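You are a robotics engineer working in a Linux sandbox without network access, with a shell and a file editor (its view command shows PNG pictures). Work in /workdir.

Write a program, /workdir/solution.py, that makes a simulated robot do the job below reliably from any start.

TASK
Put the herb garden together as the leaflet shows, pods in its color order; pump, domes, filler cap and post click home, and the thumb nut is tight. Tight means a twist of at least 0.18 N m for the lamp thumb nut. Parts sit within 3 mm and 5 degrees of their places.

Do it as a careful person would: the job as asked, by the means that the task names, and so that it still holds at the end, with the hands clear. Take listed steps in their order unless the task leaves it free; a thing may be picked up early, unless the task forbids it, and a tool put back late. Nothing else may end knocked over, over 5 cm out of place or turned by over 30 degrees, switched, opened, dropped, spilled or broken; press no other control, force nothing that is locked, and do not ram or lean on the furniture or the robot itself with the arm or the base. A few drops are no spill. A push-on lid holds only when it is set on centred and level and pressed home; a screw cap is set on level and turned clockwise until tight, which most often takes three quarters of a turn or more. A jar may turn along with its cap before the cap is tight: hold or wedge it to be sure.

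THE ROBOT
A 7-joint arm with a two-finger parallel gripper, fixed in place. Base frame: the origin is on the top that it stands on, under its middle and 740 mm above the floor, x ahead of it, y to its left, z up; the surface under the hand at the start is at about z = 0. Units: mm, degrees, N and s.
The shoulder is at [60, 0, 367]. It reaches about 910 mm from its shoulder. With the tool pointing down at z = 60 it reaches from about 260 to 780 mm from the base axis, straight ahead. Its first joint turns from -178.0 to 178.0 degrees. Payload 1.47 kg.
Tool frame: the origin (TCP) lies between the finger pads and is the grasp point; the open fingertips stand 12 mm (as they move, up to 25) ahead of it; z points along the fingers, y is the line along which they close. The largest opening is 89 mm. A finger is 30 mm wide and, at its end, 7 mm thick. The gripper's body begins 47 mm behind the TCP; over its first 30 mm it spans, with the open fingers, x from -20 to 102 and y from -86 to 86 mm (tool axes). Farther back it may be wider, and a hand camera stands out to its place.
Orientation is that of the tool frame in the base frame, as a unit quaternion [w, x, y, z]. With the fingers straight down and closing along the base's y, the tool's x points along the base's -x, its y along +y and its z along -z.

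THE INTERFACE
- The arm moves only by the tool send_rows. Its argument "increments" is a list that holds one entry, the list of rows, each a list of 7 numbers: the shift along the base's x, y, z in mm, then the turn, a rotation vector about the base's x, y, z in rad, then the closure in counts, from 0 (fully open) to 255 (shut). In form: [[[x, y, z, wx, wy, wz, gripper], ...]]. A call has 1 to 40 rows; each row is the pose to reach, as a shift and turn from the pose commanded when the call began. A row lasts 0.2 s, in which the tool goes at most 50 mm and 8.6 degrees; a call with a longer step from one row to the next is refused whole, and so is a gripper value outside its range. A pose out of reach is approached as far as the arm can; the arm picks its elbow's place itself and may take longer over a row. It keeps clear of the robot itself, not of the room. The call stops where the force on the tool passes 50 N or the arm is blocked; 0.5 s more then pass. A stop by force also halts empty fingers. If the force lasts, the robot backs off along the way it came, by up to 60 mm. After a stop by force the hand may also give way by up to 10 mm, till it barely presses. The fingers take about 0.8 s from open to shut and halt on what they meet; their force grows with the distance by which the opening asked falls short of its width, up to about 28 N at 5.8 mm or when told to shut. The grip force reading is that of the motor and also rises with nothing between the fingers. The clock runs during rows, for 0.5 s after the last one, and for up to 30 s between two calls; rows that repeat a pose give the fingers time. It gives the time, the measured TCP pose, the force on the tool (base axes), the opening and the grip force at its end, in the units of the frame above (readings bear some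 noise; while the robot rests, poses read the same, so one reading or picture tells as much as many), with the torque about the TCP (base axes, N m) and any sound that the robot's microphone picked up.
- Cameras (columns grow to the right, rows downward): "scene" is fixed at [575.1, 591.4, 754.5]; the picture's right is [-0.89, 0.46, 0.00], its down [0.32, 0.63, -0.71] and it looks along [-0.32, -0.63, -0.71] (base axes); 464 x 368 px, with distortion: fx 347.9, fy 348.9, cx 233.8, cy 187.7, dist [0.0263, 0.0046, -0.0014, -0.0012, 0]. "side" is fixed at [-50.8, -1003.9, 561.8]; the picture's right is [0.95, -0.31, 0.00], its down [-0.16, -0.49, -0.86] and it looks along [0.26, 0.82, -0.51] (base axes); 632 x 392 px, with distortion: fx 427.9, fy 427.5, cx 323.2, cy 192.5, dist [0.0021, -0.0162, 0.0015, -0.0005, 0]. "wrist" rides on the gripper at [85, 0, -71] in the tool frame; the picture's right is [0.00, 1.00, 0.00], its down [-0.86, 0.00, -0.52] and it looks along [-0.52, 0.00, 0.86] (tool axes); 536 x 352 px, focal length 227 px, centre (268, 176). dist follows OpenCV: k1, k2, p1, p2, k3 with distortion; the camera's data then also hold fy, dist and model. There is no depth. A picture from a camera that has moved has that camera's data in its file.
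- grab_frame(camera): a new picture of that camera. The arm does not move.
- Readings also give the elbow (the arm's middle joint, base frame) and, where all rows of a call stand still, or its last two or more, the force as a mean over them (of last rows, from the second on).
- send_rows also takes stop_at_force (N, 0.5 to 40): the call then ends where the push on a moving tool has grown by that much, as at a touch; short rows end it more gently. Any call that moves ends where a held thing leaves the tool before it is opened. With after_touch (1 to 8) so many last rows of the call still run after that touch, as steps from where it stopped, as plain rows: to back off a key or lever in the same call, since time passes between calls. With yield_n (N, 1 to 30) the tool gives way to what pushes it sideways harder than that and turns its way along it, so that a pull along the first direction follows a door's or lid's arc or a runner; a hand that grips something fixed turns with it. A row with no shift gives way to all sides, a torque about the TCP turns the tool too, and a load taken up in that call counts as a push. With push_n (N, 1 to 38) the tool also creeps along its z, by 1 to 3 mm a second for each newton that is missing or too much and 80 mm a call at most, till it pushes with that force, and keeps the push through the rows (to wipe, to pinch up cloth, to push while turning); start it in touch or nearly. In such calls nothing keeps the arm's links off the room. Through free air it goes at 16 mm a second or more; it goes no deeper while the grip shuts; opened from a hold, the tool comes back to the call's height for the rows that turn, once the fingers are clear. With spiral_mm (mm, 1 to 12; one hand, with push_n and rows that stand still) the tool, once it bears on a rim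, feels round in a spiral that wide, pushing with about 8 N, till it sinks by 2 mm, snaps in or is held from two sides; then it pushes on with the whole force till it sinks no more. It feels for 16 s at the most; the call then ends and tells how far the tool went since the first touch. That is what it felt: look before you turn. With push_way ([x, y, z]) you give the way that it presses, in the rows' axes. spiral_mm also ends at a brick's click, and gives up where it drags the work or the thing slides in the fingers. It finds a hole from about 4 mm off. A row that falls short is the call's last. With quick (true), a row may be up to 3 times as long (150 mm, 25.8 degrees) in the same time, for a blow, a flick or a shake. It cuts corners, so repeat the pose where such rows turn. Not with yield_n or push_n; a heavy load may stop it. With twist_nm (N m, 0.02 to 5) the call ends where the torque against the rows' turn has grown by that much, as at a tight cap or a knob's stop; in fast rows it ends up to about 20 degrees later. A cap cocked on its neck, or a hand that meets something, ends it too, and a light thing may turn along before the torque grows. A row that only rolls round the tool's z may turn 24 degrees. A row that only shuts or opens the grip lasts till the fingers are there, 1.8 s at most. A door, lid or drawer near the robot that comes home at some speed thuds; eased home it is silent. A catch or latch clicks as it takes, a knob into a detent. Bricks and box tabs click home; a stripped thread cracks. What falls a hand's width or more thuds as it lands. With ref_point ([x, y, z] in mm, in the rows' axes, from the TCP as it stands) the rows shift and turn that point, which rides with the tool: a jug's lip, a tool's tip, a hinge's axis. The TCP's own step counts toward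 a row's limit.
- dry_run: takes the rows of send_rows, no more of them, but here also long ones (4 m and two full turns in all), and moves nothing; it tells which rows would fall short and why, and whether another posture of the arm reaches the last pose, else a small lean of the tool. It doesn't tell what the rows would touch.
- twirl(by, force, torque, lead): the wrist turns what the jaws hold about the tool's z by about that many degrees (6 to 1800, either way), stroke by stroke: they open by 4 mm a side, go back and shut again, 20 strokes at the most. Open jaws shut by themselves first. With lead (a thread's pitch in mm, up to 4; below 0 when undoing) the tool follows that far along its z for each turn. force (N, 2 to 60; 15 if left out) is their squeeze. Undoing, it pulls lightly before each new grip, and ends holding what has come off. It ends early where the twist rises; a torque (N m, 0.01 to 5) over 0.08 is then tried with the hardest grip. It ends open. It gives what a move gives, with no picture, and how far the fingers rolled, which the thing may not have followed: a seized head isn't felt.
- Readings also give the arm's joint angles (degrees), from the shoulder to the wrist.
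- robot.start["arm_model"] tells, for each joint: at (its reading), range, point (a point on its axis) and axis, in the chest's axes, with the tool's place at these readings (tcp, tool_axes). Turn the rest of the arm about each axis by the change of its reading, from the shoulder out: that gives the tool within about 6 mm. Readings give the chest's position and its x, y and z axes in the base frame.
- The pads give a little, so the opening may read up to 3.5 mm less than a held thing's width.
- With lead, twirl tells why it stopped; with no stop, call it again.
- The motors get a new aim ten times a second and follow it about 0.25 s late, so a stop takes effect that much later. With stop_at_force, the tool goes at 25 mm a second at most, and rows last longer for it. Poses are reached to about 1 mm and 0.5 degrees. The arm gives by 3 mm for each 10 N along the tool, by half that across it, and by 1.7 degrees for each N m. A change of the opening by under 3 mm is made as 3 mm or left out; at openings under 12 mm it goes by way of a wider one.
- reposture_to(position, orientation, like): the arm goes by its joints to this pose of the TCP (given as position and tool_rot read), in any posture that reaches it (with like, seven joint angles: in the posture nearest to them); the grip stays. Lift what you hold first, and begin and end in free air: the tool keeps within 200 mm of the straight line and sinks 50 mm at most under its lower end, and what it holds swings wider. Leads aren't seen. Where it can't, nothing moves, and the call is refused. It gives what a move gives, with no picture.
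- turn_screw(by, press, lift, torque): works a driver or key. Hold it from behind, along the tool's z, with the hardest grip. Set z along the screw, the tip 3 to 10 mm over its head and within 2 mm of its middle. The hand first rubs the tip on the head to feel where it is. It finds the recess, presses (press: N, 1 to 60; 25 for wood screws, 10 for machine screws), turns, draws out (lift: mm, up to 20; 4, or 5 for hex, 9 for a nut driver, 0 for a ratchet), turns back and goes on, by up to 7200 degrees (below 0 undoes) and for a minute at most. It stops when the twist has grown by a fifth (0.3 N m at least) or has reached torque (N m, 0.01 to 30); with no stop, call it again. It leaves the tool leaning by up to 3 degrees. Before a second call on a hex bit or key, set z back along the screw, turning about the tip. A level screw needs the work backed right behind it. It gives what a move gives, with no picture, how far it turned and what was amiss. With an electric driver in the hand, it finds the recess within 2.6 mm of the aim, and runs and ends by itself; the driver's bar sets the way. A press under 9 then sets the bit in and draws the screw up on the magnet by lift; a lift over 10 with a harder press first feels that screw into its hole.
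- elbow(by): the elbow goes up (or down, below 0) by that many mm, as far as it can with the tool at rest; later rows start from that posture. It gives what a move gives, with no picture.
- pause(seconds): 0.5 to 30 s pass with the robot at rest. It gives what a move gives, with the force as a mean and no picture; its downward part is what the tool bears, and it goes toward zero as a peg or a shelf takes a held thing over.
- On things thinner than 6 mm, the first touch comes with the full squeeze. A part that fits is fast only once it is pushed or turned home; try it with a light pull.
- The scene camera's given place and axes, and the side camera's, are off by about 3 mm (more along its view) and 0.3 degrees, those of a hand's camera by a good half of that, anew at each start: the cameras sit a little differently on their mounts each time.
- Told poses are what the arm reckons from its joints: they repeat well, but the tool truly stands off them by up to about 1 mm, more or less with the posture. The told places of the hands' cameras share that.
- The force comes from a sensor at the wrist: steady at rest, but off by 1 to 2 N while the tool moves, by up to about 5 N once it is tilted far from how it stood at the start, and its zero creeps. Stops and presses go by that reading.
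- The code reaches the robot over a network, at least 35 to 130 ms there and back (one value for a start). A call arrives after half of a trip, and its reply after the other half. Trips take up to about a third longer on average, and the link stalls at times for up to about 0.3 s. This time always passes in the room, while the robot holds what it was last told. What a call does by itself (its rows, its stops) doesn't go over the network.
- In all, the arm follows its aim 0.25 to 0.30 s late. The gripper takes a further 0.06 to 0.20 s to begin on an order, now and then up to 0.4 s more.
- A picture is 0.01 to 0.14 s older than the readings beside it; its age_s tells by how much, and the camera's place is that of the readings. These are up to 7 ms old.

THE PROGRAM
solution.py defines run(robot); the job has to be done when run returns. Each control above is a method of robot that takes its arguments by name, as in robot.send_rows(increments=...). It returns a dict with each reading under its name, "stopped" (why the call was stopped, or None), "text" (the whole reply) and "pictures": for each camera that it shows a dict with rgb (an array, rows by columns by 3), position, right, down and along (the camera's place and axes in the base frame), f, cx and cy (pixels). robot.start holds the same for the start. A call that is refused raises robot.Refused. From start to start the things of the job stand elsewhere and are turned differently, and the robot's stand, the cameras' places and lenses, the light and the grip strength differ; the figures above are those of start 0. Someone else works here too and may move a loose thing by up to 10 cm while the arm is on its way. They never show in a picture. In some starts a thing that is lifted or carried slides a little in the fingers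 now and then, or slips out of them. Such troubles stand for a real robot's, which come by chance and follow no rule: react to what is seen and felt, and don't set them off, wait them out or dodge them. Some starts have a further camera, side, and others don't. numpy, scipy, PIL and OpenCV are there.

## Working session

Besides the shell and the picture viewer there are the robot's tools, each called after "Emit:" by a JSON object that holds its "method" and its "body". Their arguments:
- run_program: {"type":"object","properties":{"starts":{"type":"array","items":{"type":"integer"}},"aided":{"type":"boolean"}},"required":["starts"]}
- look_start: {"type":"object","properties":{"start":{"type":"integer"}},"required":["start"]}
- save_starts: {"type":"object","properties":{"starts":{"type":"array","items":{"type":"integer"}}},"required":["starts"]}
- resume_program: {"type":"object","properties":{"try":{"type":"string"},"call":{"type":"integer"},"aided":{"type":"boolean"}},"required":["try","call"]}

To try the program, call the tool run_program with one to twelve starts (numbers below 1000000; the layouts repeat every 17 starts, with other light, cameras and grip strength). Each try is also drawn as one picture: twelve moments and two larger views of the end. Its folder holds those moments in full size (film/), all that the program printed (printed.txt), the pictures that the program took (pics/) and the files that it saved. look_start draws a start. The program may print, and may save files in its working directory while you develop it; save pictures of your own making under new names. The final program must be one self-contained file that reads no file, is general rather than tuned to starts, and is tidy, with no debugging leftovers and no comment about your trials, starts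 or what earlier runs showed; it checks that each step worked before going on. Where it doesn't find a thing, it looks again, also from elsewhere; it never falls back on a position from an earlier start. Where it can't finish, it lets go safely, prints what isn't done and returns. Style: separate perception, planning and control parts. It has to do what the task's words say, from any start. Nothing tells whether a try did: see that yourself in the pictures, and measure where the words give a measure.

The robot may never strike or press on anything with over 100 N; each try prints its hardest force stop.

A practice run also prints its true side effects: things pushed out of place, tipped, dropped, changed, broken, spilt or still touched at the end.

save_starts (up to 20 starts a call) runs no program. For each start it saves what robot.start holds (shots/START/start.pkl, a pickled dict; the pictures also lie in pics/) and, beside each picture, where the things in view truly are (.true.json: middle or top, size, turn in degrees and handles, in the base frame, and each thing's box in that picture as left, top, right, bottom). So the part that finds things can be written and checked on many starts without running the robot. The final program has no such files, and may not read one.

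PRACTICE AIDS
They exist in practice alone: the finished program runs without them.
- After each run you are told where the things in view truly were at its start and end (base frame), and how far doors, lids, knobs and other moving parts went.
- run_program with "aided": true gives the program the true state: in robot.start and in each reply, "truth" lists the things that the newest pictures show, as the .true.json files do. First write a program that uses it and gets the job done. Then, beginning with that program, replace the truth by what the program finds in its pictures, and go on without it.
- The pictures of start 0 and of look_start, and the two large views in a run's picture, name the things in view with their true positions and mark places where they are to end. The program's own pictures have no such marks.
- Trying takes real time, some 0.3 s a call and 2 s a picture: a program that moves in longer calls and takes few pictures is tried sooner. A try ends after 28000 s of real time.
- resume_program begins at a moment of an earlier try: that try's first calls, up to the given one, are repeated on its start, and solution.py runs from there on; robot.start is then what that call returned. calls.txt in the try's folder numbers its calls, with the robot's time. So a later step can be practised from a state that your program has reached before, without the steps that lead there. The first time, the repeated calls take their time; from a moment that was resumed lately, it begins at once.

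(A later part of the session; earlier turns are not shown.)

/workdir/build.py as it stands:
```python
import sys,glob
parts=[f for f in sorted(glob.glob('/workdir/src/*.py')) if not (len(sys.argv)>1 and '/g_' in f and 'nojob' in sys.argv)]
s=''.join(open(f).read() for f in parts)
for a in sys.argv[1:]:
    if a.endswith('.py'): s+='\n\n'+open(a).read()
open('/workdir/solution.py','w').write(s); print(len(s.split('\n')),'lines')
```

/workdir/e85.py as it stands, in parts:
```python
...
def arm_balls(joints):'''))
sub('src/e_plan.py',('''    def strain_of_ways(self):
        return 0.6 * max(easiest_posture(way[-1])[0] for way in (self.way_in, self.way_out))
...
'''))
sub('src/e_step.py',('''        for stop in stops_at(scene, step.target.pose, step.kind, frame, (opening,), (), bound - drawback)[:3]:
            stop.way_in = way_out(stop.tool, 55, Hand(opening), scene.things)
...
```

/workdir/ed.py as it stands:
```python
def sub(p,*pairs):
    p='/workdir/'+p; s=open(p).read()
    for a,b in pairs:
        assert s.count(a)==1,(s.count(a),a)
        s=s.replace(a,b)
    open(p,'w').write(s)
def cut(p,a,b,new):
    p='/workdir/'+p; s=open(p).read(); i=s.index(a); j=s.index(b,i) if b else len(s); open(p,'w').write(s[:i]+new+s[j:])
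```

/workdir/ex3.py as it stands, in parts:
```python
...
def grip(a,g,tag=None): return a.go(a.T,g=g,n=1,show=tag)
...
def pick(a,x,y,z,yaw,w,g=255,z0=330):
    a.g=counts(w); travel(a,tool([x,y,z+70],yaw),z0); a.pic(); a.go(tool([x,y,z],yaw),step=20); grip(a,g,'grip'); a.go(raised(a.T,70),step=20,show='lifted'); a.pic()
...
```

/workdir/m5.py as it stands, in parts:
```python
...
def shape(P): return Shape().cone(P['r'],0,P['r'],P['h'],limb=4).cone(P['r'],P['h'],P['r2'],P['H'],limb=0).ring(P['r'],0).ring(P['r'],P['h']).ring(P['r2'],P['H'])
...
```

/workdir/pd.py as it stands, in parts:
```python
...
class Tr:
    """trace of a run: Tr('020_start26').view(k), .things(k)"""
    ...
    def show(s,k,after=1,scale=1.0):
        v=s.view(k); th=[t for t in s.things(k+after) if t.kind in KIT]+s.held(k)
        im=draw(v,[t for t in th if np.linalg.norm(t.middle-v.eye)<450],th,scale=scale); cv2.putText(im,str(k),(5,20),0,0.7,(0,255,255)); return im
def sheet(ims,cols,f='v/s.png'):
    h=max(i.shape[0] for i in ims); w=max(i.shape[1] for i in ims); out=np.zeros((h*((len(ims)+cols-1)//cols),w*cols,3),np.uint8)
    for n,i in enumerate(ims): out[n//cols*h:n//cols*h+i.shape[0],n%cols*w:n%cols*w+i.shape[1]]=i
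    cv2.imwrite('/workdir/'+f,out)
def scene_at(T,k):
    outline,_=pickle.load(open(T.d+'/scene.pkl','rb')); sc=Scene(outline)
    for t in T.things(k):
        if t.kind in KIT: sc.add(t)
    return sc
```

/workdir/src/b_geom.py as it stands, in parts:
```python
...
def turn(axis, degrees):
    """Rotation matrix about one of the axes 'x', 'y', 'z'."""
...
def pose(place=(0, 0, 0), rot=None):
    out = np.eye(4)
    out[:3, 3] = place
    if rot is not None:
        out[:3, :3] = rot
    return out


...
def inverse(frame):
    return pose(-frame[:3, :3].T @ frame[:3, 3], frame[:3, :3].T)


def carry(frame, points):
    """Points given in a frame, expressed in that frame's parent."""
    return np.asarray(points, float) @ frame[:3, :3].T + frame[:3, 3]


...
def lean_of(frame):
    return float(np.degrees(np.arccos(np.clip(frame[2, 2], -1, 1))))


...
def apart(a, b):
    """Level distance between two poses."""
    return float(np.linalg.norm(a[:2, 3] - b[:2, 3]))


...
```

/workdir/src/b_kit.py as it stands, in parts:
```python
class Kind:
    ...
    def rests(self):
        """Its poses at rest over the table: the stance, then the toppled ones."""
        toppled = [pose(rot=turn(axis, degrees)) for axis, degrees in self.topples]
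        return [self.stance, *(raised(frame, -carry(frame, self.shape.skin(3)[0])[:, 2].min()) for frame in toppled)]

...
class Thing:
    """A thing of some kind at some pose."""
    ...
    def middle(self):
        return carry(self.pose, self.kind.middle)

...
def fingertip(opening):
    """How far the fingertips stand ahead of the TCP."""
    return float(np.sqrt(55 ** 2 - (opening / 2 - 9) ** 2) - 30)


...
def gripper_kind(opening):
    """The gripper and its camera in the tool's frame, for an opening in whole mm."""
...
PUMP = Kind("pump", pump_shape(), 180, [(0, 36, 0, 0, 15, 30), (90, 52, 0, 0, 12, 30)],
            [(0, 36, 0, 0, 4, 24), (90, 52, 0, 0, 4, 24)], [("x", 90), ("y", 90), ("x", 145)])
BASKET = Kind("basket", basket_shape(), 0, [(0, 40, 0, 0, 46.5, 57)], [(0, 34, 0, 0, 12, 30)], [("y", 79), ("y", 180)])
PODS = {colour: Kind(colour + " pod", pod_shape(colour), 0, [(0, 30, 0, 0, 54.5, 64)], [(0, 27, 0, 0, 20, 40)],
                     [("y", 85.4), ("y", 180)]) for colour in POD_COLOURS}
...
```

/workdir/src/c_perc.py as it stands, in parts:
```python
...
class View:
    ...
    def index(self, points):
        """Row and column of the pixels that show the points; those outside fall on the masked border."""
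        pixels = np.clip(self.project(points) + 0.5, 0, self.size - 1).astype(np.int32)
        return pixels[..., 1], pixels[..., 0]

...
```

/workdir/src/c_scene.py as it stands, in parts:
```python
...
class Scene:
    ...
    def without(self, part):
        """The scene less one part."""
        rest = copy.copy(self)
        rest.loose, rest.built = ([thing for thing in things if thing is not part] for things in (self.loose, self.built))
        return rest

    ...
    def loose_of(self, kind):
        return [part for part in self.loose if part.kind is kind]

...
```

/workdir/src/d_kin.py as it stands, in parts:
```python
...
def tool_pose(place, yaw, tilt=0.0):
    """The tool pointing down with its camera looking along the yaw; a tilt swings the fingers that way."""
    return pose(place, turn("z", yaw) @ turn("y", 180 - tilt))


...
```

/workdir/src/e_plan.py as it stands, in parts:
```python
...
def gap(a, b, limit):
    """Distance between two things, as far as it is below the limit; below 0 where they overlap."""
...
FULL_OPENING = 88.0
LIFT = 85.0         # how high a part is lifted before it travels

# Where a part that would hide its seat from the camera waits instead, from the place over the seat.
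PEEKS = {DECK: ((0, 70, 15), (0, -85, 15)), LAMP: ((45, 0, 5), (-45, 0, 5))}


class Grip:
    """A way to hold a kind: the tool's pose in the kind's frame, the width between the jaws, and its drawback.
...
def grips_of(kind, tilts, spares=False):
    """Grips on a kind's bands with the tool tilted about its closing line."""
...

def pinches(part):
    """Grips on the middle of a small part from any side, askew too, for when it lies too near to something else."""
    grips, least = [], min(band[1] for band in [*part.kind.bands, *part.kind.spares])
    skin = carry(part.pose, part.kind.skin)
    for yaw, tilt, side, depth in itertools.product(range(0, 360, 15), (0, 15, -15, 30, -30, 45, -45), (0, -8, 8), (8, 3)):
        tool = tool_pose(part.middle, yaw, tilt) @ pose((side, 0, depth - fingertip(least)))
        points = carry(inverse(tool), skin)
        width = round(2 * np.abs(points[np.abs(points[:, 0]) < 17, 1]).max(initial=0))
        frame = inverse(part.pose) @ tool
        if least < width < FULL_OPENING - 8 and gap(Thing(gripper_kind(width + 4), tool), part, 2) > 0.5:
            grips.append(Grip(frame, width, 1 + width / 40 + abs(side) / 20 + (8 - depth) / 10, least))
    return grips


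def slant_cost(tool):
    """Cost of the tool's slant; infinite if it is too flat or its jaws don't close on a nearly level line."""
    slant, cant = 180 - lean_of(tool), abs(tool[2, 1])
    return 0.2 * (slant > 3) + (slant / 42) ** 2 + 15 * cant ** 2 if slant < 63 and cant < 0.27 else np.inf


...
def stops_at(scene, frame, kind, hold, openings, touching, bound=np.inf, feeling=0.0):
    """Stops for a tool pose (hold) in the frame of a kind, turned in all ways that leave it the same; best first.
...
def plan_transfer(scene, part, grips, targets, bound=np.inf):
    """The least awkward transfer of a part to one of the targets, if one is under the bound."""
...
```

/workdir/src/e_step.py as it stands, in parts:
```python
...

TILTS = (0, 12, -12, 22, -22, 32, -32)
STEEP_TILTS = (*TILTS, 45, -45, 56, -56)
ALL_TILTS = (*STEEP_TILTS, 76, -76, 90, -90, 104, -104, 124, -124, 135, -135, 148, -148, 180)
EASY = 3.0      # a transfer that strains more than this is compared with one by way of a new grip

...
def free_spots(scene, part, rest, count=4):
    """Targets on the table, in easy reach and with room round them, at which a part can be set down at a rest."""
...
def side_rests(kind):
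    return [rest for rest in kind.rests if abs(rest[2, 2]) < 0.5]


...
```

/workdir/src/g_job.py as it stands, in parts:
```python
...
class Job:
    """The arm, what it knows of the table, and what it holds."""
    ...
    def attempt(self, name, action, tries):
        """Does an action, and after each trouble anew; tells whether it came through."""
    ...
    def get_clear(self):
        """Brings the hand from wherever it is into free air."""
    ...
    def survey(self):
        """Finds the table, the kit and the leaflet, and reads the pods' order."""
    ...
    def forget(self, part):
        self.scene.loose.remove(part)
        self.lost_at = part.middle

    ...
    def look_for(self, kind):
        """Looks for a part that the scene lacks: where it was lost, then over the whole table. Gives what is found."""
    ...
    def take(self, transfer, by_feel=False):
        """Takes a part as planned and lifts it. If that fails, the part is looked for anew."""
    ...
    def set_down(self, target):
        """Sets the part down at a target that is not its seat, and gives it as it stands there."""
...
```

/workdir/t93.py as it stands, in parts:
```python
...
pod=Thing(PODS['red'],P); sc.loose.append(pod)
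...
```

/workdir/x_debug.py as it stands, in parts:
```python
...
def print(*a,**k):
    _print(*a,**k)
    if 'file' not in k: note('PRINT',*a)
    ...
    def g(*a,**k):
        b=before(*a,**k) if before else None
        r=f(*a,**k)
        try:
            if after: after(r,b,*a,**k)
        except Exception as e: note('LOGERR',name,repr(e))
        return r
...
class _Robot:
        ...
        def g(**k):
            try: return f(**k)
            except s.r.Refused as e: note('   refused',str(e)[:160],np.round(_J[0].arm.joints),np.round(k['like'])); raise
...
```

View /workdir/v/s.png

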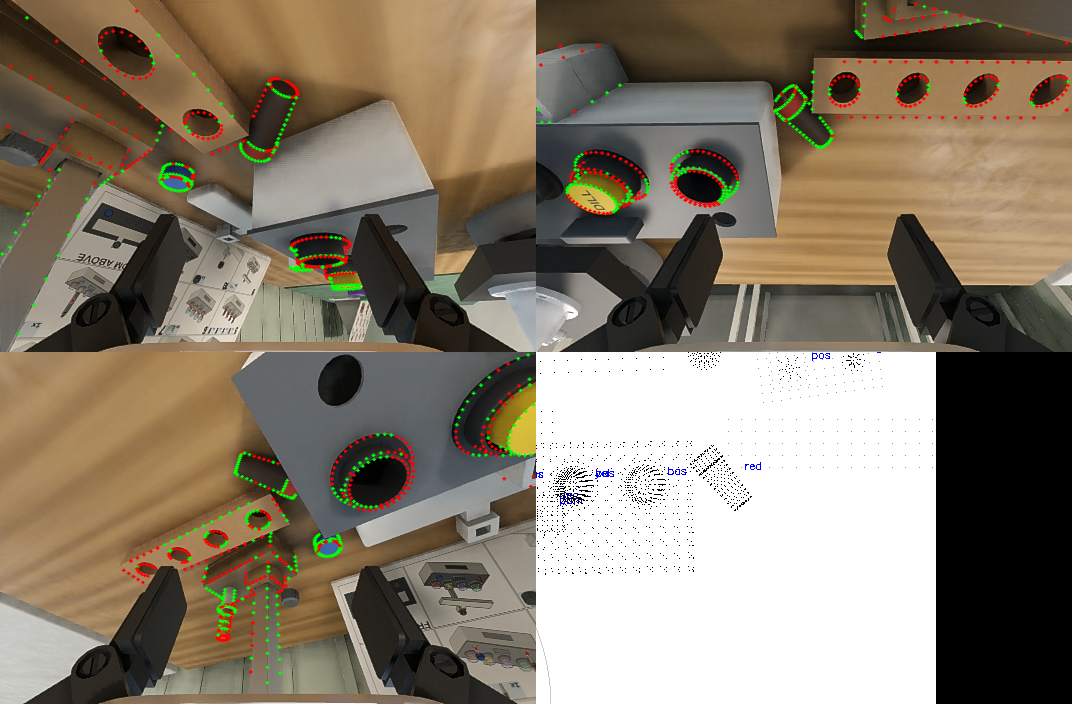

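```bash
cd /workdir && python3 - <<'EOF'
s=open('src/e_plan.py').read()
a=s.index('def pinches'); b=s.index('def slant_cost')
new='''def pinches(part):
    """Grips on any piece of a small part and from any side, askew too, for when it lies too near to something else."""
    grips, skin = [], carry(part.pose, part.kind.skin)
    narrowest = min(band[1] for band in [*part.kind.bands, *part.kind.spares])
    for yaw, tilt, side in itertools.product(range(0, 360, 15), STEEP_TILTS[:-2], (0, -12, 12, -24, 24, -34, 34)):
        tool = tool_pose(part.middle + side * turn("z", yaw)[:, 0], yaw, tilt) @ pose((0, 0, 6 - fingertip(narrowest)))
        points = carry(inverse(tool), skin)
        piece = points[(np.abs(points[:, 0]) < 17) & (points[:, 2] < fingertip(narrowest))]
        if len(piece) and np.ptp(piece[:, 0]) > 10 and 12 < np.ptp(piece[:, 1]) < FULL_OPENING - 8:
            width = round(np.ptp(piece[:, 1]))
            tool = tool @ pose((0, piece[:, 1].min() + width / 2, 0))
            if gap(Thing(gripper_kind(width + 4), tool), part, 2) > 0.5:
                grips.append(Grip(inverse(part.pose) @ tool, width, width / 40 + abs(side) / 15, min(narrowest, width) - 4))
    return grips


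'''
open('src/e_plan.py','w').write(s[:a]+new+s[b:])
from ed import sub
sub('src/e_plan.py',('''LIFT = 85.0         # how high a part is lifted before it travels
''','''LIFT = 85.0         # how high a part is lifted before it travels

TILTS = (0, 12, -12, 22, -22, 32, -32)
STEEP_TILTS = (*TILTS, 45, -45, 56, -56)
ALL_TILTS = (*STEEP_TILTS, 76, -76, 90, -90, 104, -104, 124, -124, 135, -135, 148, -148, 180)
'''),('STEEP_TILTS[:-2]','STEEP_TILTS'))
sub('src/e_step.py',('''TILTS = (0, 12, -12, 22, -22, 32, -32)
STEEP_TILTS = (*TILTS, 45, -45, 56, -56)
ALL_TILTS = (*STEEP_TILTS, 76, -76, 90, -90, 104, -104, 124, -124, 135, -135, 148, -148, 180)
''',''))
s=open('t93.py').read(); open('t93.py','w').write(s[:s.index('sheet(')])
EOF
OMP_NUM_THREADS=1 timeout 560 python3 t93.py | tail -24
```

```text
['tank', 'pump', 'deck', 'basket', 'basket', 'basket', 'basket', 'green pod', 'purple pod', 'yellow pod'] [ 286.8 -386.5   13.5] [0.8 0.6 0.1] [('table', 0), ('holder', 66), ('rack', -1), ('filler cap', 76), ('tank', -2), ('deck', 51), ('basket', 46)]
1564 0.9900562763214111
15.70422887802124 (np.float64(3.5068382267180214), 27, 23, array([[  -0.5,   -0.9,   -0. ,  262.8],
       [  -0.9,    0.5,    0. , -411.9],
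       [   0. ,   -0. ,   -1. ,   32.3],
       [   0. ,    0. ,    0. ,    1. ]]), array([ 137.4, -476.7,   11. ]))
escape 0 spots 16
2.6 25 15 -148 True True
1.0 24 32 -150 True True
1.3 24 15 -134 True True
0.5 24 12 -135 True True
0.5 23 22 -135 True True
0.8 23 32 -135 True True
0.3 27 0 -120 True True
0.3 27 12 -120 True True
2.8 27 16 -119 True True
0.8 25 32 -120 True True
2.5 22 15 -92 True True
2.6 25 15 32 True True
1.8 25 22 30 True True
1.1 24 32 30 True True
19
```

```bash
cd /workdir && cat > x_pinch.py <<'EOF'
def _test(robot):
    job=Job(robot); job.survey(); scene=job.scene
    for kind,choose in ((PODS['red'],lambda g:g.drawback>2.6 and g.width<30),(PODS['green'],lambda g:45<g.width<58),(BASKET,lambda g:g.width>56),(PUMP,lambda g:40<g.width<50)):
        def act():
            if job.load and job.arm.held_width is None: job.load=None
            job.get_clear()
            if not scene.loose_of(kind) or job.lost_at is not None: job.look_for(kind)
            part=min(scene.loose_of(kind),key=lambda p:(p.stands,abs(np.linalg.norm(p.middle[:2])-500)))
            if part.stands and kind is not PUMP:
                tr=plan_transfer(scene,part,grips_of(kind,ALL_TILTS,True),free_spots(scene,part,side_rests(kind)[0],2))
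                if tr is None: print('no side plan',kind.name); return
                job.take(tr); job.forget(job.set_down(tr.target)); part=job.look_for(kind)[0]
            spots=[s for s in free_spots(scene,part,kind.rests[part.rest],2) if apart(s.pose,part.pose)>60]
            tr=plan_transfer(scene,part,[g for g in pinches(part) if choose(g)],spots)
            if tr is None: print('no pinch plan',kind.name); return
            job.take(tr); w=job.arm.opening; p=job.set_down(tr.target); job.forget(p); found=job.look_for(kind)
            print(kind.name,'pinch',tr.grip.width,tr.grip.least,'held',w,'found',[(np.round(f.middle-p.middle).tolist(),round(lean_of(f.pose))) for f in found])
        job.attempt(kind.name,act,2)
_run=_test
EOF
python3 build.py x_debug.py x_pinch.py
```

```text
2971 lines
```

Emit:
{"method": "run_program", "body": {"starts": [82,86], "aided": true}}

```text
start 82: the program ran to its end; ended at 525 s after 276 calls; force stops 0; side effects: none; picture: runs/041_start82/film.png
truly, at the start (base frame, mm): herb garden tank middle [270.0, -245.0, 44.0], turned -91.0 degrees; planting deck middle [297.0, 16.0, 18.0], turned -3.0 degrees; grow basket middle [-9.0, -439.0, 29.0], turned 30.0 degrees; basil seed pod middle [451.0, -674.0, 32.0], turned 33.0 degrees; grow basket middle [78.0, -673.0, 29.0], turned 58.0 degrees; chive seed pod middle [74.0, -545.0, 32.0], turned -90.0 degrees; grow basket middle [575.0, -603.0, 29.0], turned -24.0 degrees; dill seed pod middle [498.0, -562.0, 32.0], turned -50.0 degrees; grow basket middle [231.0, -727.0, 29.0], turned 40.0 degrees; thyme seed pod middle [394.0, -690.0, 32.0], turned 54.0 degrees; water gauge middle [398.0, -568.0, 57.0], turned -88.0 degrees; grow lamp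 middle [427.0, -308.0, 12.0], turned -92.0 degrees; water pump middle [124.0, -383.0, 20.0], turned -108.0 degrees; grow dome middle [188.0, 149.0, 19.0], turned -92.0 degrees; grow dome middle [270.0, 187.0, 19.0], turned 9.0 degrees; grow dome middle [366.0, 147.0, 19.0], turned 99.0 degrees
truly, at the end (base frame, mm): herb garden tank middle [270.0, -245.0, 44.0], turned -91.0 degrees; planting deck middle [297.0, 16.0, 18.0], turned -3.0 degrees; grow basket middle [-17.0, -460.0, 20.0], turned -37.0 degrees; basil seed pod middle [-31.0, -328.0, 14.0], turned 112.0 degrees; grow basket middle [78.0, -673.0, 29.0], turned 58.0 degrees; chive seed pod middle [74.0, -545.0, 32.0], turned -90.0 degrees; grow basket middle [575.0, -603.0, 29.0], turned -24.0 degrees; dill seed pod middle [498.0, -562.0, 32.0], turned -50.0 degrees; grow basket middle [231.0, -727.0, 29.0], turned 40.0 degrees; thyme seed pod middle [-18.0, -263.0, 14.0], turned 77.0 degrees; water gauge middle [398.0, -568.0, 57.0], turned -88.0 degrees; grow lamp middle [427.0, -308.0, 12.0], turned -92.0 degrees; water pump middle [375.0, 302.0, 20.0], turned 60.0 degrees; grow dome middle [188.0, 149.0, 19.0], turned -92.0 degrees; grow dome middle [270.0, 187.0, 19.0], turned 9.0 degrees; grow dome middle [366.0, 147.0, 19.0], turned 99.0 degrees
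red pod: the jaws shut to 0 mm instead of 22 mm
red pod: the jaws shut to 0 mm instead of 22 mm
green pod: the part meets something on its way down
green pod: there is no free way
basket pinch 61 30 held 56.1 found [([-1.0, 5.0, -0.0], 79)]
pump pinch 44 32 held 36.0 found [([0.0, 1.0, -0.0], 0)]

start 86: the program ran to its end; ended at 506 s after 267 calls; force stops 0; side effects: none; picture: runs/041_start86/film.png
truly, at the start (base frame, mm): herb garden tank middle [413.0, -7.0, 44.0], turned -44.0 degrees; planting deck middle [256.0, 214.0, 18.0], turned 50.0 degrees; grow basket middle [494.0, -366.0, 29.0], turned -99.0 degrees; basil seed pod middle [853.0, -187.0, 32.0], turned 165.0 degrees; grow basket middle [282.0, -138.0, 29.0], turned -11.0 degrees; chive seed pod middle [422.0, -195.0, 32.0], turned 116.0 degrees; grow basket middle [605.0, -245.0, 29.0], turned -54.0 degrees; dill seed pod middle [805.0, -253.0, 32.0], turned -149.0 degrees; grow basket middle [750.0, -435.0, 29.0], turned 48.0 degrees; thyme seed pod middle [779.0, 4.0, 32.0], turned -132.0 degrees; water gauge middle [721.0, -157.0, 57.0], turned -50.0 degrees; grow lamp middle [535.0, 97.0, 12.0], turned -45.0 degrees; water pump middle [641.0, -388.0, 20.0], turned 134.0 degrees; grow dome middle [103.0, 401.0, 19.0], turned 59.0 degrees; grow dome middle [93.0, 258.0, 19.0], turned 173.0 degrees; grow dome middle [153.0, 320.0, 19.0], turned -41.0 degrees
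truly, at the end (base frame, mm): herb garden tank middle [413.0, -7.0, 44.0], turned -44.0 degrees; planting deck middle [256.0, 214.0, 18.0], turned 50.0 degrees; grow basket middle [393.0, -346.0, 20.0], turned 151.0 degrees; basil seed pod middle [348.0, -392.0, 14.0], turned 122.0 degrees; grow basket middle [282.0, -138.0, 29.0], turned -11.0 degrees; chive seed pod middle [422.0, -195.0, 32.0], turned 116.0 degrees; grow basket middle [399.0, -415.0, 20.0], turned -68.0 degrees; dill seed pod middle [805.0, -253.0, 32.0], turned -149.0 degrees; grow basket middle [750.0, -435.0, 29.0], turned 48.0 degrees; thyme seed pod middle [518.0, -444.0, 13.0], turned -162.0 degrees; water gauge middle [721.0, -157.0, 57.0], turned -50.0 degrees; grow lamp middle [535.0, 97.0, 12.0], turned -45.0 degrees; water pump middle [465.0, -315.0, 20.0], turned 150.0 degrees; grow dome middle [103.0, 401.0, 19.0], turned 59.0 degrees; grow dome middle [93.0, 258.0, 19.0], turned 173.0 degrees; grow dome middle [153.0, 320.0, 19.0], turned -41.0 degrees
red pod: the jaws shut to 0 mm instead of 22 mm
red pod: the jaws shut to 0 mm instead of 22 mm
green pod: the fingers met something on their way to the part
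green pod: the fingers met something on their way to the part
basket: the part meets something on its way down
basket: the part meets something on its way down
pump: there is no free way
pump pinch 47 32 held 36.0 found [([-0.0, -0.0, 0.0], 0)]
```

```bash
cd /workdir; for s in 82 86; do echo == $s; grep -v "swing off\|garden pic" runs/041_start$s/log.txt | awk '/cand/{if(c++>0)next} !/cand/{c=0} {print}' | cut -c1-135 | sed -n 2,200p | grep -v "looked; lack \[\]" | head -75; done
```

```text
== 82
[  69   87]   sight pic 15 red pod m0.77 s0.89 n32 d [ 0.7 -0.2] 0.0
[  74   90]   feel True off [-0.3  0.5  0.3] z72.0 F[ 2. -1. -1.] w45.9 
[  77   92]   grasp z71.3 F[ 2. -1. -1.] w29.6 
[  86  103]   slide [-1.7 -0.6 -9.6] [-0.4 10.3 -0.1] s0.83 n40
[  93  110]   feel True off [-0.2 -0.2 -0.5] z46.4 F[ 2. -2. -1.] w29.6 
[  97  114]   feel False off [-0.2 -0.2  8.2] z27.1 F[ 1. -1. -1.] w29.6 : the force on the
[ 100  116]  look_for red pod [ -15.  -300.    13.5]
[ 111  133]    cand pic 21 3 views red pod m0.62 s0.62 [ -14. -301.   14.] lean 85
[ 137  158]   sight pic 25 red pod m0.83 s0.77 n71 d [-0. -0.] 0.6
[ 143  162]   feel True off [0.2 0.7 0.1] z32.4 F[ 0.  0. -0.] w38.1 
[ 146  165] PRINT red pod: the jaws shut to 0 mm instead of 22 mm
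[ 150  167]  look_for red pod [ -14.5 -301.    13.5]
[ 161  183]    cand pic 28 3 views red pod m0.59 s0.61 [ -12. -275.   13.] lean 85
[ 184  206]   sight pic 32 red pod m0.60 s0.61 n59 d [-0.  -0.1] 0.2
[ 192  211]   feel True off [-0.1  0.3 -0.3] z32.0 F[ 0. -0.  0.] w38.4 
[ 195  213] PRINT red pod: the jaws shut to 0 mm instead of 22 mm
[ 199  216]  look_for green pod [ -12.3 -274.7   13.5]
[ 211  226]  looked; lack ['red pod']
[ 217  233]   sight pic 36 green pod m0.51 s0.94 n32 d [0.9 0.1] 0.0
[ 222  236]   feel True off [ 0.5 -0.3  0.5] z72.2 F[ 2. -1. -1.] w45.9 
[ 225  239]   grasp z71.8 F[ 2. -1. -1.] w29.6 
[ 234  251]   slide [-2.1  0.2 -9.9] [ 0.1 10.4  0. ] s0.64 n40
[ 242  260]   feel False off [-0.9 -0.1  9. ] z55.6 F[ 1. -2. -0.] w29.6 : the force on the
[ 242  260] PRINT green pod: the part meets something on its way down
[ 245  263]  look_for green pod None
[ 246  265]    reply thud None w 88.7 
[ 258  283]    cand pic 45 6 views green pod m0.36 s0.08 [289. -76.  24.] lean 85
[ 303  333]  looked; lack ['red pod']
[ 324  353] PRINT green pod: there is no free way
[ 332  362]   sight pic 54 basket m0.68 s0.57 n138 d [0.7 1.3] 0.0
[ 337  365]   feel True off [-0.4 -0.4  0.5] z74.5 F[ 0. -0. -1.] w56.1 
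[ 341  368]   grasp z74.4 F[ 0.  0. -1.] w38.4 
[ 350  383]   slide [ 0.9 -1.   0. ] [-0.2  0.1 -0.1] s0.75 n184
[ 356  389]   feel True off [0.1 0.2 0.1] z52.0 F[ 2. -2. -2.] w38.4 
[ 360  394]   feel False off [-0.3  0.2  7.7] z31.6 F[ 2. -2. -1.] w38.4 : the force on the
[ 363  396]  look_for basket [ -15.  -450.    21.5]
[ 372  410]    cand pic 60 3 views basket m0.56 s0.53 [ -14. -449.   21.] lean 78
[ 389  427]  looked; lack ['red pod']
[ 399  436]   sight pic 64 basket m0.54 s0.56 n124 d [ 0.  -0.7] 0.3
[ 404  439]   feel True off [0.1 0.  0.4] z40.2 F[ 0. -1.  0.] w76.8 
[ 408  442]   grasp z40.5 F[1. 0. 3.] w56.1 
[ 416  453]   slide [0.6 0.3 0.4] [ 0.4  0.4 -0. ] s0.67 n126
[ 422  459]   feel True off [-0.2 -0.5  0.8] z60.9 F[ 0. -0.  0.] w56.1 
[ 426  463]   feel False off [-0.3  0.4  8.3] z40.4 F[ 0. -0.  0.] w56.1 : the force on the
[ 429  466]  look_for basket [ -15.  -465.    21.5]
[ 443  484]    cand pic 70 3 views basket m0.41 s0.48 [ -16. -461.   21.] lean 79
[ 458  501]  looked; lack ['red pod']
[ 458  501] PRINT basket pinch 61 30 held 56.1 found [([-1.0, 5.0, -0.0], 79)]
[ 469  509]   sight pic 74 pump m0.46 s0.59 n70 d [-0.1  0.2] -0.1
[ 474  513]   feel True off [-0.5 -0.2 -0.2] z37.7 F[ 0. -0.  0.] w60.9 
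[ 478  516]   grasp z37.8 F[ 0. -1. -0.] w36.0 
[ 488  529]   slide [ 0.1 -0.8  0.4] [-0.8  0.5 -0. ] s0.50 n58
[ 493  535]   feel True off [0.  0.3 0.4] z57.8 F[-0. -0.  0.] w36.0 
[ 497  540]   feel False off [ 0.  -0.   8.7] z38.1 F[-0. -0.  1.] w36.0 : the force on the
[ 500  542]  look_for pump [375. 300.  20.]
[ 511  555]    cand pic 80 3 views pump m0.65 s0.59 [375. 301.  20.] lean 0
[ 525  570]  looked; lack ['red pod']
[ 525  570] PRINT pump pinch 44 32 held 36.0 found [([0.0, 1.0, -0.0], 0)]
== 86
[  74   95]   sight pic 15 red pod m0.86 s0.72 n91 d [0.6 0.2] 0.0
[  79   99]   feel True off [-0.5  0.   0.1] z76.2 F[ 0.  0. -0.] w46.4 
[  82  101]   grasp z76.1 F[0. 0. 0.] w30.0 
[  95  116]   slide [1.2 0.2 0.1] [-0.4 -0.3 -0. ] s0.80 n127
[ 100  122]   feel True off [0.4 0.  0.4] z48.0 F[ 0.  0. -0.] w30.0 
[ 104  126]   feel False off [ 0.1 -0.3  7.8] z27.4 F[-1.  1.  1.] w30.0 : the force on the
[ 107  129]  look_for red pod [ 360.  -405.    13.5]
[ 123  147]    cand pic 21 3 views red pod m0.58 s0.71 [ 362. -408.   13.] lean 85
[ 147  171]   sight pic 25 red pod m0.64 s0.80 n71 d [0.2 0.1] -0.3
[ 152  175]   feel True off [ 0.8 -0.  -0.5] z31.8 F[-0.  0. -0.] w38.8 
[ 155  177] PRINT red pod: the jaws shut to 0 mm instead of 22 mm
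[ 160  180]  look_for red pod [ 361.8 -408.1   13.5]
[ 170  195]    cand pic 28 3 views red pod m0.56 s0.72 [ 393. -434.   14.] lean 85
[ 196  218]   sight pic 32 red pod m0.76 s0.81 n70 d [-0.2  0.3] 0.5
[ 201  222]   feel True off [ 0.4 -0.3 -0.1] z32.2 F[-0.  0. -0.] w37.6 
[ 204  224] PRINT red pod: the jaws shut to 0 mm instead of 22 mm
[ 208  228]  look_for green pod [ 393.2 -433.9   13.5]
[ 219  238]  looked; lack ['red pod']
[ 227  247]   sight pic 36 green pod m0.61 s0.91 n32 d [0.1 0.1] 0.0
[ 232  251]   feel True off [ 0.1 -0.2  0.3] z67.1 F[-0.  0. -0.] w46.4 
[ 235  253]   grasp z67.1 F[ 0.  0. -0.] w29.2 
[ 246  267]   slide [ 0.5 -0.4  0.9] [-0.4 -0.4  0. ] s0.94 n36
[ 251  272]   feel True off [ 0.  -0.3 -0.3] z51.4 F[ 0. -0. -0.] w29.2 
[ 255  277]   feel False off [0.3 0.2 9. ] z32.7 F[ 0.  0. -0.] w29.2 : the force on the
[ 258  279]  look_for green pod [ 360.  -405.    13.5]
[ 270  294]    cand pic 42 3 views green pod m0.48 s0.67 [ 360. -405.   13.] lean 85
[ 283  308]  looked; lack ['red pod']
[ 290  315]   sight pic 46 green pod m0.67 s0.74 n93 d [ 0.1 -0.1] -0.4
[ 296  319]   feel False off [ 0.2 -0.3 17. ] z49.3 F[0. 2. 2.] w63.2 : the force on the
[ 296  319] PRINT green pod: the fingers met something on their way to the part
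[ 300  323]  look_for green pod [ 360.1 -405.1   13.5]
[ 311  336]    cand pic 49 3 views green pod m0.45 s0.67 [ 360. -405.   13.] lean 85
[ 323  350]  looked; lack ['red pod']
[ 333  358]   sight pic 53 green pod m0.67 s0.69 n93 d [ 0.2 -0.4] 0.4
[ 339  363]   feel False off [ 0.3 -1.1 16.8] z49.1 F[-0.  0.  1.] w63.2 : the force on the
[ 339  363] PRINT green pod: the fingers met something on their way to the part
[ 343  366]  look_for basket [ 359.9 -405.1   13.5]
[ 356  377]  looked; lack ['green pod', 'red pod']
[ 362  384]   sight pic 57 basket m0.65 s0.69 n138 d [-0.5  0.3] 0.0
[ 367  387]   feel True off [-0.1 -0.1  0.1] z74.1 F[0. 0. 0.] w56.0 
[ 368  389]   grasp z74.1 F[0. 0. 0.] w39.6 
[ 378  401]   slide [-0.2 -0.8  0.4] [-0.3  0.  -0. ] s0.73 n201
[ 383  407]   feel True off [ 0.7 -0.1  1.6] z53.0 F[0. 1. 4.] w39.6 
[ 384  408]   feel False off [ 0.2  0.2 29.7] z53.1 F[0. 1. 0.] w39.6 : the force on the
[ 384  408] PRINT basket: the part meets something on its way down
[ 396  421]   sight pic 61 basket m0.66 s0.72 n136 d [-0.2 -0.2] 0.0
[ 401  425]   feel True off [-0.3 -0.1 -0.2] z73.8 F[-0. -0. -0.] w55.6 
[ 404  428]   grasp z73.9 F[-0.  0. -0.] w39.2 
[ 413  440]   slide [ 0.5  0.8 -0. ] [ 0.   0.4 -0. ] s0.70 n205
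[ 418  446]   feel True off [ 1.1 -0.6  2.7] z54.5 F[1. 0. 4.] w39.2 
[ 419  448]   feel False off [ 1.2 -0.1 30.4] z54.2 F[ 0.  0. -1.] w39.2 : the force on the
[ 419  448] PRINT basket: the part meets something on its way down
[ 424  454]    reply thud None w 61.6 
[ 438  473] PRINT pump: there is no free way
[ 448  482]   sight pic 65 pump m0.62 s0.71 n70 d [0.2 0.2] -0.1
[ 454  486]   feel True off [-0.9  0.8 -0.3] z38.0 F[-0.  0. -0.] w61.6 
[ 457  489]   grasp z38.5 F[-0.  0.  1.] w36.0 
[ 466  500]   slide [ 0.1 -0.  -0. ] [-0. -0. -0.] s0.80 n50
[ 472  506]   feel True off [-0.2  0.1  0.1] z58.6 F[-0.  0. -1.] w36.0 
[ 476  511]   feel False off [ 0.3 -0.2  8.2] z38.7 F[-0.  0.  0.] w36.0 : the force on the
[ 479  513]  look_for pump [ 465. -315.   20.]
[ 489  527]    cand pic 71 3 views pump m0.70 s0.71 [ 465. -315.   20.] lean 0
[ 506  544]  looked; lack ['basket', 'green pod', 'red pod']
[ 506  544] PRINT pump pinch 47 32 held 36.0 found [([-0.0, -0.0, 0.0], 0)]
```

```bash
cd /workdir && cat > t94.py <<'EOF'
s=open('/workdir/t93.py').read(); exec(s[:s.index('t0=time')])
def info(pod,tool):
    p=carry(inverse(tool),carry(pod.pose,pod.kind.shape.skin(1.5)[0])); q=p[(np.abs(p[:,0])<15)&(p[:,2]<24.5)]
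    lo,hi=q[q[:,1]<q[:,1].min()+1.5],q[q[:,1]>q[:,1].max()-1.5]
    ax=(inverse(tool)@pod.pose)[:3,2]
    return 'skew %d x-contacts [%.0f %.0f] [%.0f %.0f] z [%.0f %.0f]'%(np.degrees(np.arcsin(abs(ax[1]))),lo[:,0].min(),lo[:,0].max(),hi[:,0].min(),hi[:,0].max(),lo[:,2].mean(),hi[:,2].mean())
s2=sc.without(pod); touching=[t for t in s2.things if gap(pod,t,4)<3]
for gr in pinches(pod):
    for st in stops_at(s2,pod.pose,pod.kind,gr.frame,(gr.wide,gr.least),touching)[:1]: print(round(st.strain,1),round(gr.drawback,1),gr.width,round(180-lean_of(st.tool)),info(pod,st.tool))
print('--- tested')
for run,k,kind,ch in (('041_start82',25,PODS['red'],lambda g:g.drawback>2.6 and g.width<30),('041_start86',46,PODS['green'],lambda g:45<g.width<58)):
    T=Tr(run); sc=scene_at(T,k); part=sc.loose_of(kind)[0]
    tr=plan_transfer(sc,part,[g for g in pinches(part) if ch(g)],free_spots(sc,part,kind.rests[part.rest],2))
    print(tr.grip.width,round(180-lean_of(tr.pick.tool)),info(part,tr.pick.tool))
T=Tr('041_start86'); sheet([T.show(46,0),T.show(49,0)],2)
EOF
OMP_NUM_THREADS=1 timeout 560 python3 t94.py | tail -28
```

```text
['tank', 'pump', 'deck', 'basket', 'basket', 'basket', 'basket', 'green pod', 'purple pod', 'yellow pod'] [ 286.8 -386.5   13.5] [0.8 0.6 0.1] [('table', 0), ('holder', 66), ('rack', -1), ('filler cap', 76), ('tank', -2), ('deck', 51), ('basket', 46)]
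2.6 2.9 25 15 skew 10 x-contacts [-15 -4] [-15 -9] z [20 20]
1.0 2.9 24 32 skew 10 x-contacts [-12 -2] [-15 -3] z [22 23]
1.3 2.9 24 15 skew 4 x-contacts [-15 -4] [-15 -3] z [20 20]
0.5 2.9 24 12 skew 4 x-contacts [-15 -4] [-15 -2] z [21 21]
0.5 2.8 23 22 skew 4 x-contacts [-15 -3] [-14 -1] z [22 21]
0.8 2.8 23 32 skew 4 x-contacts [-15 1] [-14 -1] z [22 22]
0.3 2.9 27 0 skew 19 x-contacts [-14 -11] [-12 -7] z [20 20]
0.3 2.9 27 12 skew 19 x-contacts [-15 -12] [-11 -6] z [22 21]
0.8 2.9 25 32 skew 19 x-contacts [-15 -8] [-9 -5] z [23 23]
2.5 2.8 22 15 skew 49 x-contacts [-15 -14] [-15 -13] z [20 16]
2.6 2.9 25 15 skew 10 x-contacts [9 15] [4 15] z [20 20]
1.8 2.9 25 22 skew 10 x-contacts [8 15] [3 14] z [23 22]
1.1 2.9 24 32 skew 10 x-contacts [3 15] [2 12] z [23 22]
1.2 2.9 24 12 skew 4 x-contacts [2 15] [4 15] z [21 21]
0.6 2.8 23 22 skew 4 x-contacts [1 14] [3 15] z [21 22]
1.0 2.8 23 32 skew 4 x-contacts [1 14] [-1 15] z [22 22]
2.0 2.9 27 12 skew 19 x-contacts [6 11] [12 15] z [21 22]
1.1 2.9 25 32 skew 19 x-contacts [5 9] [8 15] z [23 23]
--- tested
22 0 skew 59 x-contacts [-15 -14] [-15 -12] z [17 17]
47 0 skew 29 x-contacts [12 15] [-15 -12] z [17 20]
```

View /workdir/v/s.png

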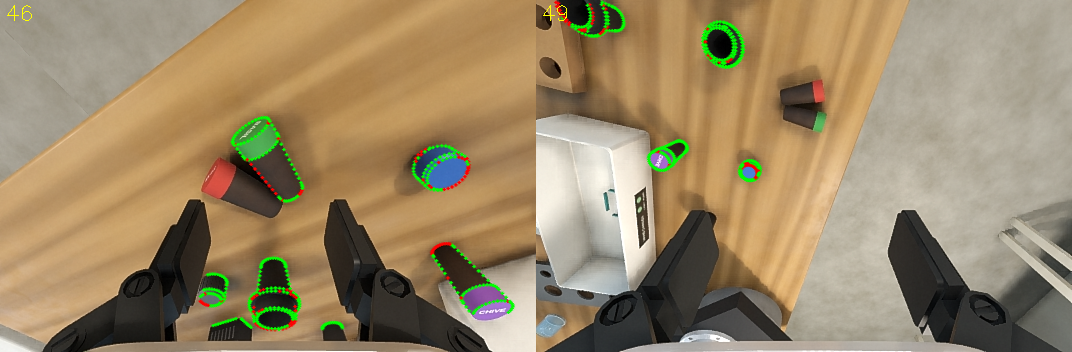

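```bash
cd /workdir && ls && wc -l src/* && cat build.py && grep -n "def pinches" -A70 src/e_plan.py
```

```text
a.log
b.log
backup
build.py
c1.log
c2.log
cache.py
cs.py
dbg.py
dev.py
drops.pkl
drops.py
e1.py
e2.py
e3.py
e80.py
e81.py
e82.py
e83.py
e84.py
e85.py
ed.py
ex.py
ex2.py
ex3.py
m1.py
m2.py
m3.py
m4.py
m5.py
m6.py
m7.py
m8.py
meas.py
mock.py
mont.py
o1.log
o1.py
o2.log
old
p1.py
p2.py
p3.py
p4.py
p5.py
pd.py
pf.py
pics
q1.py
q2.pkl
q2.py
q3.py
q4.py
q5.pkl
q5.py
raw.py
runs
s1.py
sc
shots
show.py
sl.py
solution.py
src
st.py
start0
sv.py
t1.py
t10.py
t11.py
t12.py
t13.py
t14.py
t2.py
t3.py
t34.py
t4.py
t41.py
t48.py
t5.py
t50.py
t51.py
t52.py
t53.py
t54.py
t6.py
t60.py
t61.py
t62.py
t63.py
t64.py
t7.py
t70.py
t71.py
t72.py
t73.py
t74.py
t75.py
t76.py
t77.py
t78.py
t79.py
t8.py
t80.py
t81.py
t82.py
t83.py
t84.py
t85.py
t86.py
t87.py
t88.py
t89.py
t9.py
t90.py
t91.py
t92.py
t93.py
t94.py
up.py
v
x_debug.py
x_dry.py
x_e.py
x_e1.py
x_fault.py
x_peck.py
x_pinch.py
x_survey.py
x_t.py
z1.py
z2.py
    21 src/a_head.py
   241 src/b_geom.py
   235 src/b_kit.py
   453 src/c_perc.py
   321 src/c_scene.py
   194 src/c_seek.py
   123 src/d_kin.py
   435 src/e_plan.py
   162 src/e_step.py
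   174 src/f_ctrl.py
   512 src/g_job.py
  2871 total
import sys,glob
parts=[f for f in sorted(glob.glob('/workdir/src/*.py')) if not (len(sys.argv)>1 and '/g_' in f and 'nojob' in sys.argv)]
s=''.join(open(f).read() for f in parts)
for a in sys.argv[1:]:
    if a.endswith('.py'): s+='\n\n'+open(a).read()
open('/workdir/solution.py','w').write(s); print(len(s.split('\n')),'lines')
280:def pinches(part):
281-    """Grips on any piece of a small part and from any side, askew too, for when it lies too near to something else."""
282-    grips, skin = [], carry(part.pose, part.kind.skin)
283-    narrowest = min(band[1] for band in [*part.kind.bands, *part.kind.spares])
284-    for yaw, tilt, side in itertools.product(range(0, 360, 15), STEEP_TILTS, (0, -12, 12, -24, 24, -34, 34)):
285-        tool = tool_pose(part.middle + side * turn("z", yaw)[:, 0], yaw, tilt) @ pose((0, 0, 6 - fingertip(narrowest)))
286-        points = carry(inverse(tool), skin)
287-        piece = points[(np.abs(points[:, 0]) < 17) & (points[:, 2] < fingertip(narrowest))]
288-        if len(piece) and np.ptp(piece[:, 0]) > 10 and 12 < np.ptp(piece[:, 1]) < FULL_OPENING - 8:
289-            width = round(np.ptp(piece[:, 1]))
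290-            tool = tool @ pose((0, piece[:, 1].min() + width / 2, 0))
291-            if gap(Thing(gripper_kind(width + 4), tool), part, 2) > 0.5:
292-                grips.append(Grip(inverse(part.pose) @ tool, width, width / 40 + abs(side) / 15, min(narrowest, width) - 4))
293-    return grips
294-
295-
296-def slant_cost(tool):
297-    """Cost of the tool's slant; infinite if it is too flat or its jaws don't close on a nearly level line."""
298-    slant, cant = 180 - lean_of(tool), abs(tool[2, 1])
299-    return 0.2 * (slant > 3) + (slant / 42) ** 2 + 15 * cant ** 2 if slant < 63 and cant < 0.27 else np.inf
300-
301-
302-def least_slant(frame, kind, hold):
303-    """The least slant cost of a tool pose (hold) in the frame of a kind."""
304-    return min(slant_cost(frame @ spin @ hold) for spin in kind.spins)
305-
306-
307-class Stop:
308-    """A tool pose among things, as one of a thing's like poses gives it, with the ways in and out."""
309-
310-    def __init__(self, strain, spin, tool):
311-        self.strain, self.spin, self.tool = strain, spin, tool
312-        self.way_out = self.way_in = None
313-
314-    def add_strain_of_ways(self, things):
315-        """Tells whether the ways can be gone. On its way in, the arm changes its posture as little as it can."""
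316-        (entering, joints), (leaving, _) = (easiest_posture(way[-1]) for way in (self.way_in, self.way_out))
317-        room = arm_gap(drifts(self.tool, nearest_posture(self.tool, joints)), things)
318-        self.strain += 0.6 * max(entering, leaving) + 0.3 * float(squeeze(room - 5, 25))
319-        return np.isfinite(self.strain)
320-
321-
322-def stops_at(scene, frame, kind, hold, openings, touching, bound=np.inf, feeling=0.0):
323-    """Stops for a tool pose (hold) in the frame of a kind, turned in all ways that leave it the same; best first.
324-    The tool may have to feel its way down to them from some height."""
325-    stops = []
326-    for spin in kind.spins:
327-        tool = frame @ spin @ hold
328-        cost = slant_cost(tool) + 2.5 * sum(close(tool, shunned, 40) for shunned in scene.shunned)
329-        strain = easiest_posture(tool)[0] if cost < bound else np.inf
330-        if feeling and cost + strain < bound and (cramped(tool) or cramped(raised(tool, feeling))):
331-            continue
332-        for opening in openings:
333-            if cost + strain < bound:
334-                strain = max(strain, strain_at(tool, opening, scene.things, touching))
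335-        if cost + strain < bound:
336-            stops.append(Stop(cost + strain, spin, tool))
337-    return sorted(stops, key=lambda stop: stop.strain)
338-
339-
340-def plan_pick(scene, part, grip, escape=(), bound=np.inf):
341-    """The best stop for taking a part, which the scene leaves out, with a grip; None if there is none."""
342-    others, load = scene.things, Hand(grip.width, part.kind, inverse(grip.frame))
343-    touching = [thing for thing in others if gap(part, thing, 4) < 3]
344-    for stop in stops_at(scene, part.pose, part.kind, grip.frame, (grip.wide, grip.least), touching, bound)[:4]:
345-        drawn = [frame @ stop.spin @ grip.frame for frame in escape]
346-        stop.way_out = first_free([drawn], stop.tool, load, others) if drawn else way_out(stop.tool, LIFT, load, others)
347-        stop.way_in = stop.way_out and way_out(stop.tool, 65, Hand(grip.wide), [*others, part])
348-        if stop.way_in and stop.add_strain_of_ways(others):
349-            stop.strain += 0.3 * (len(stop.way_in) - 1)
350-            return stop
```

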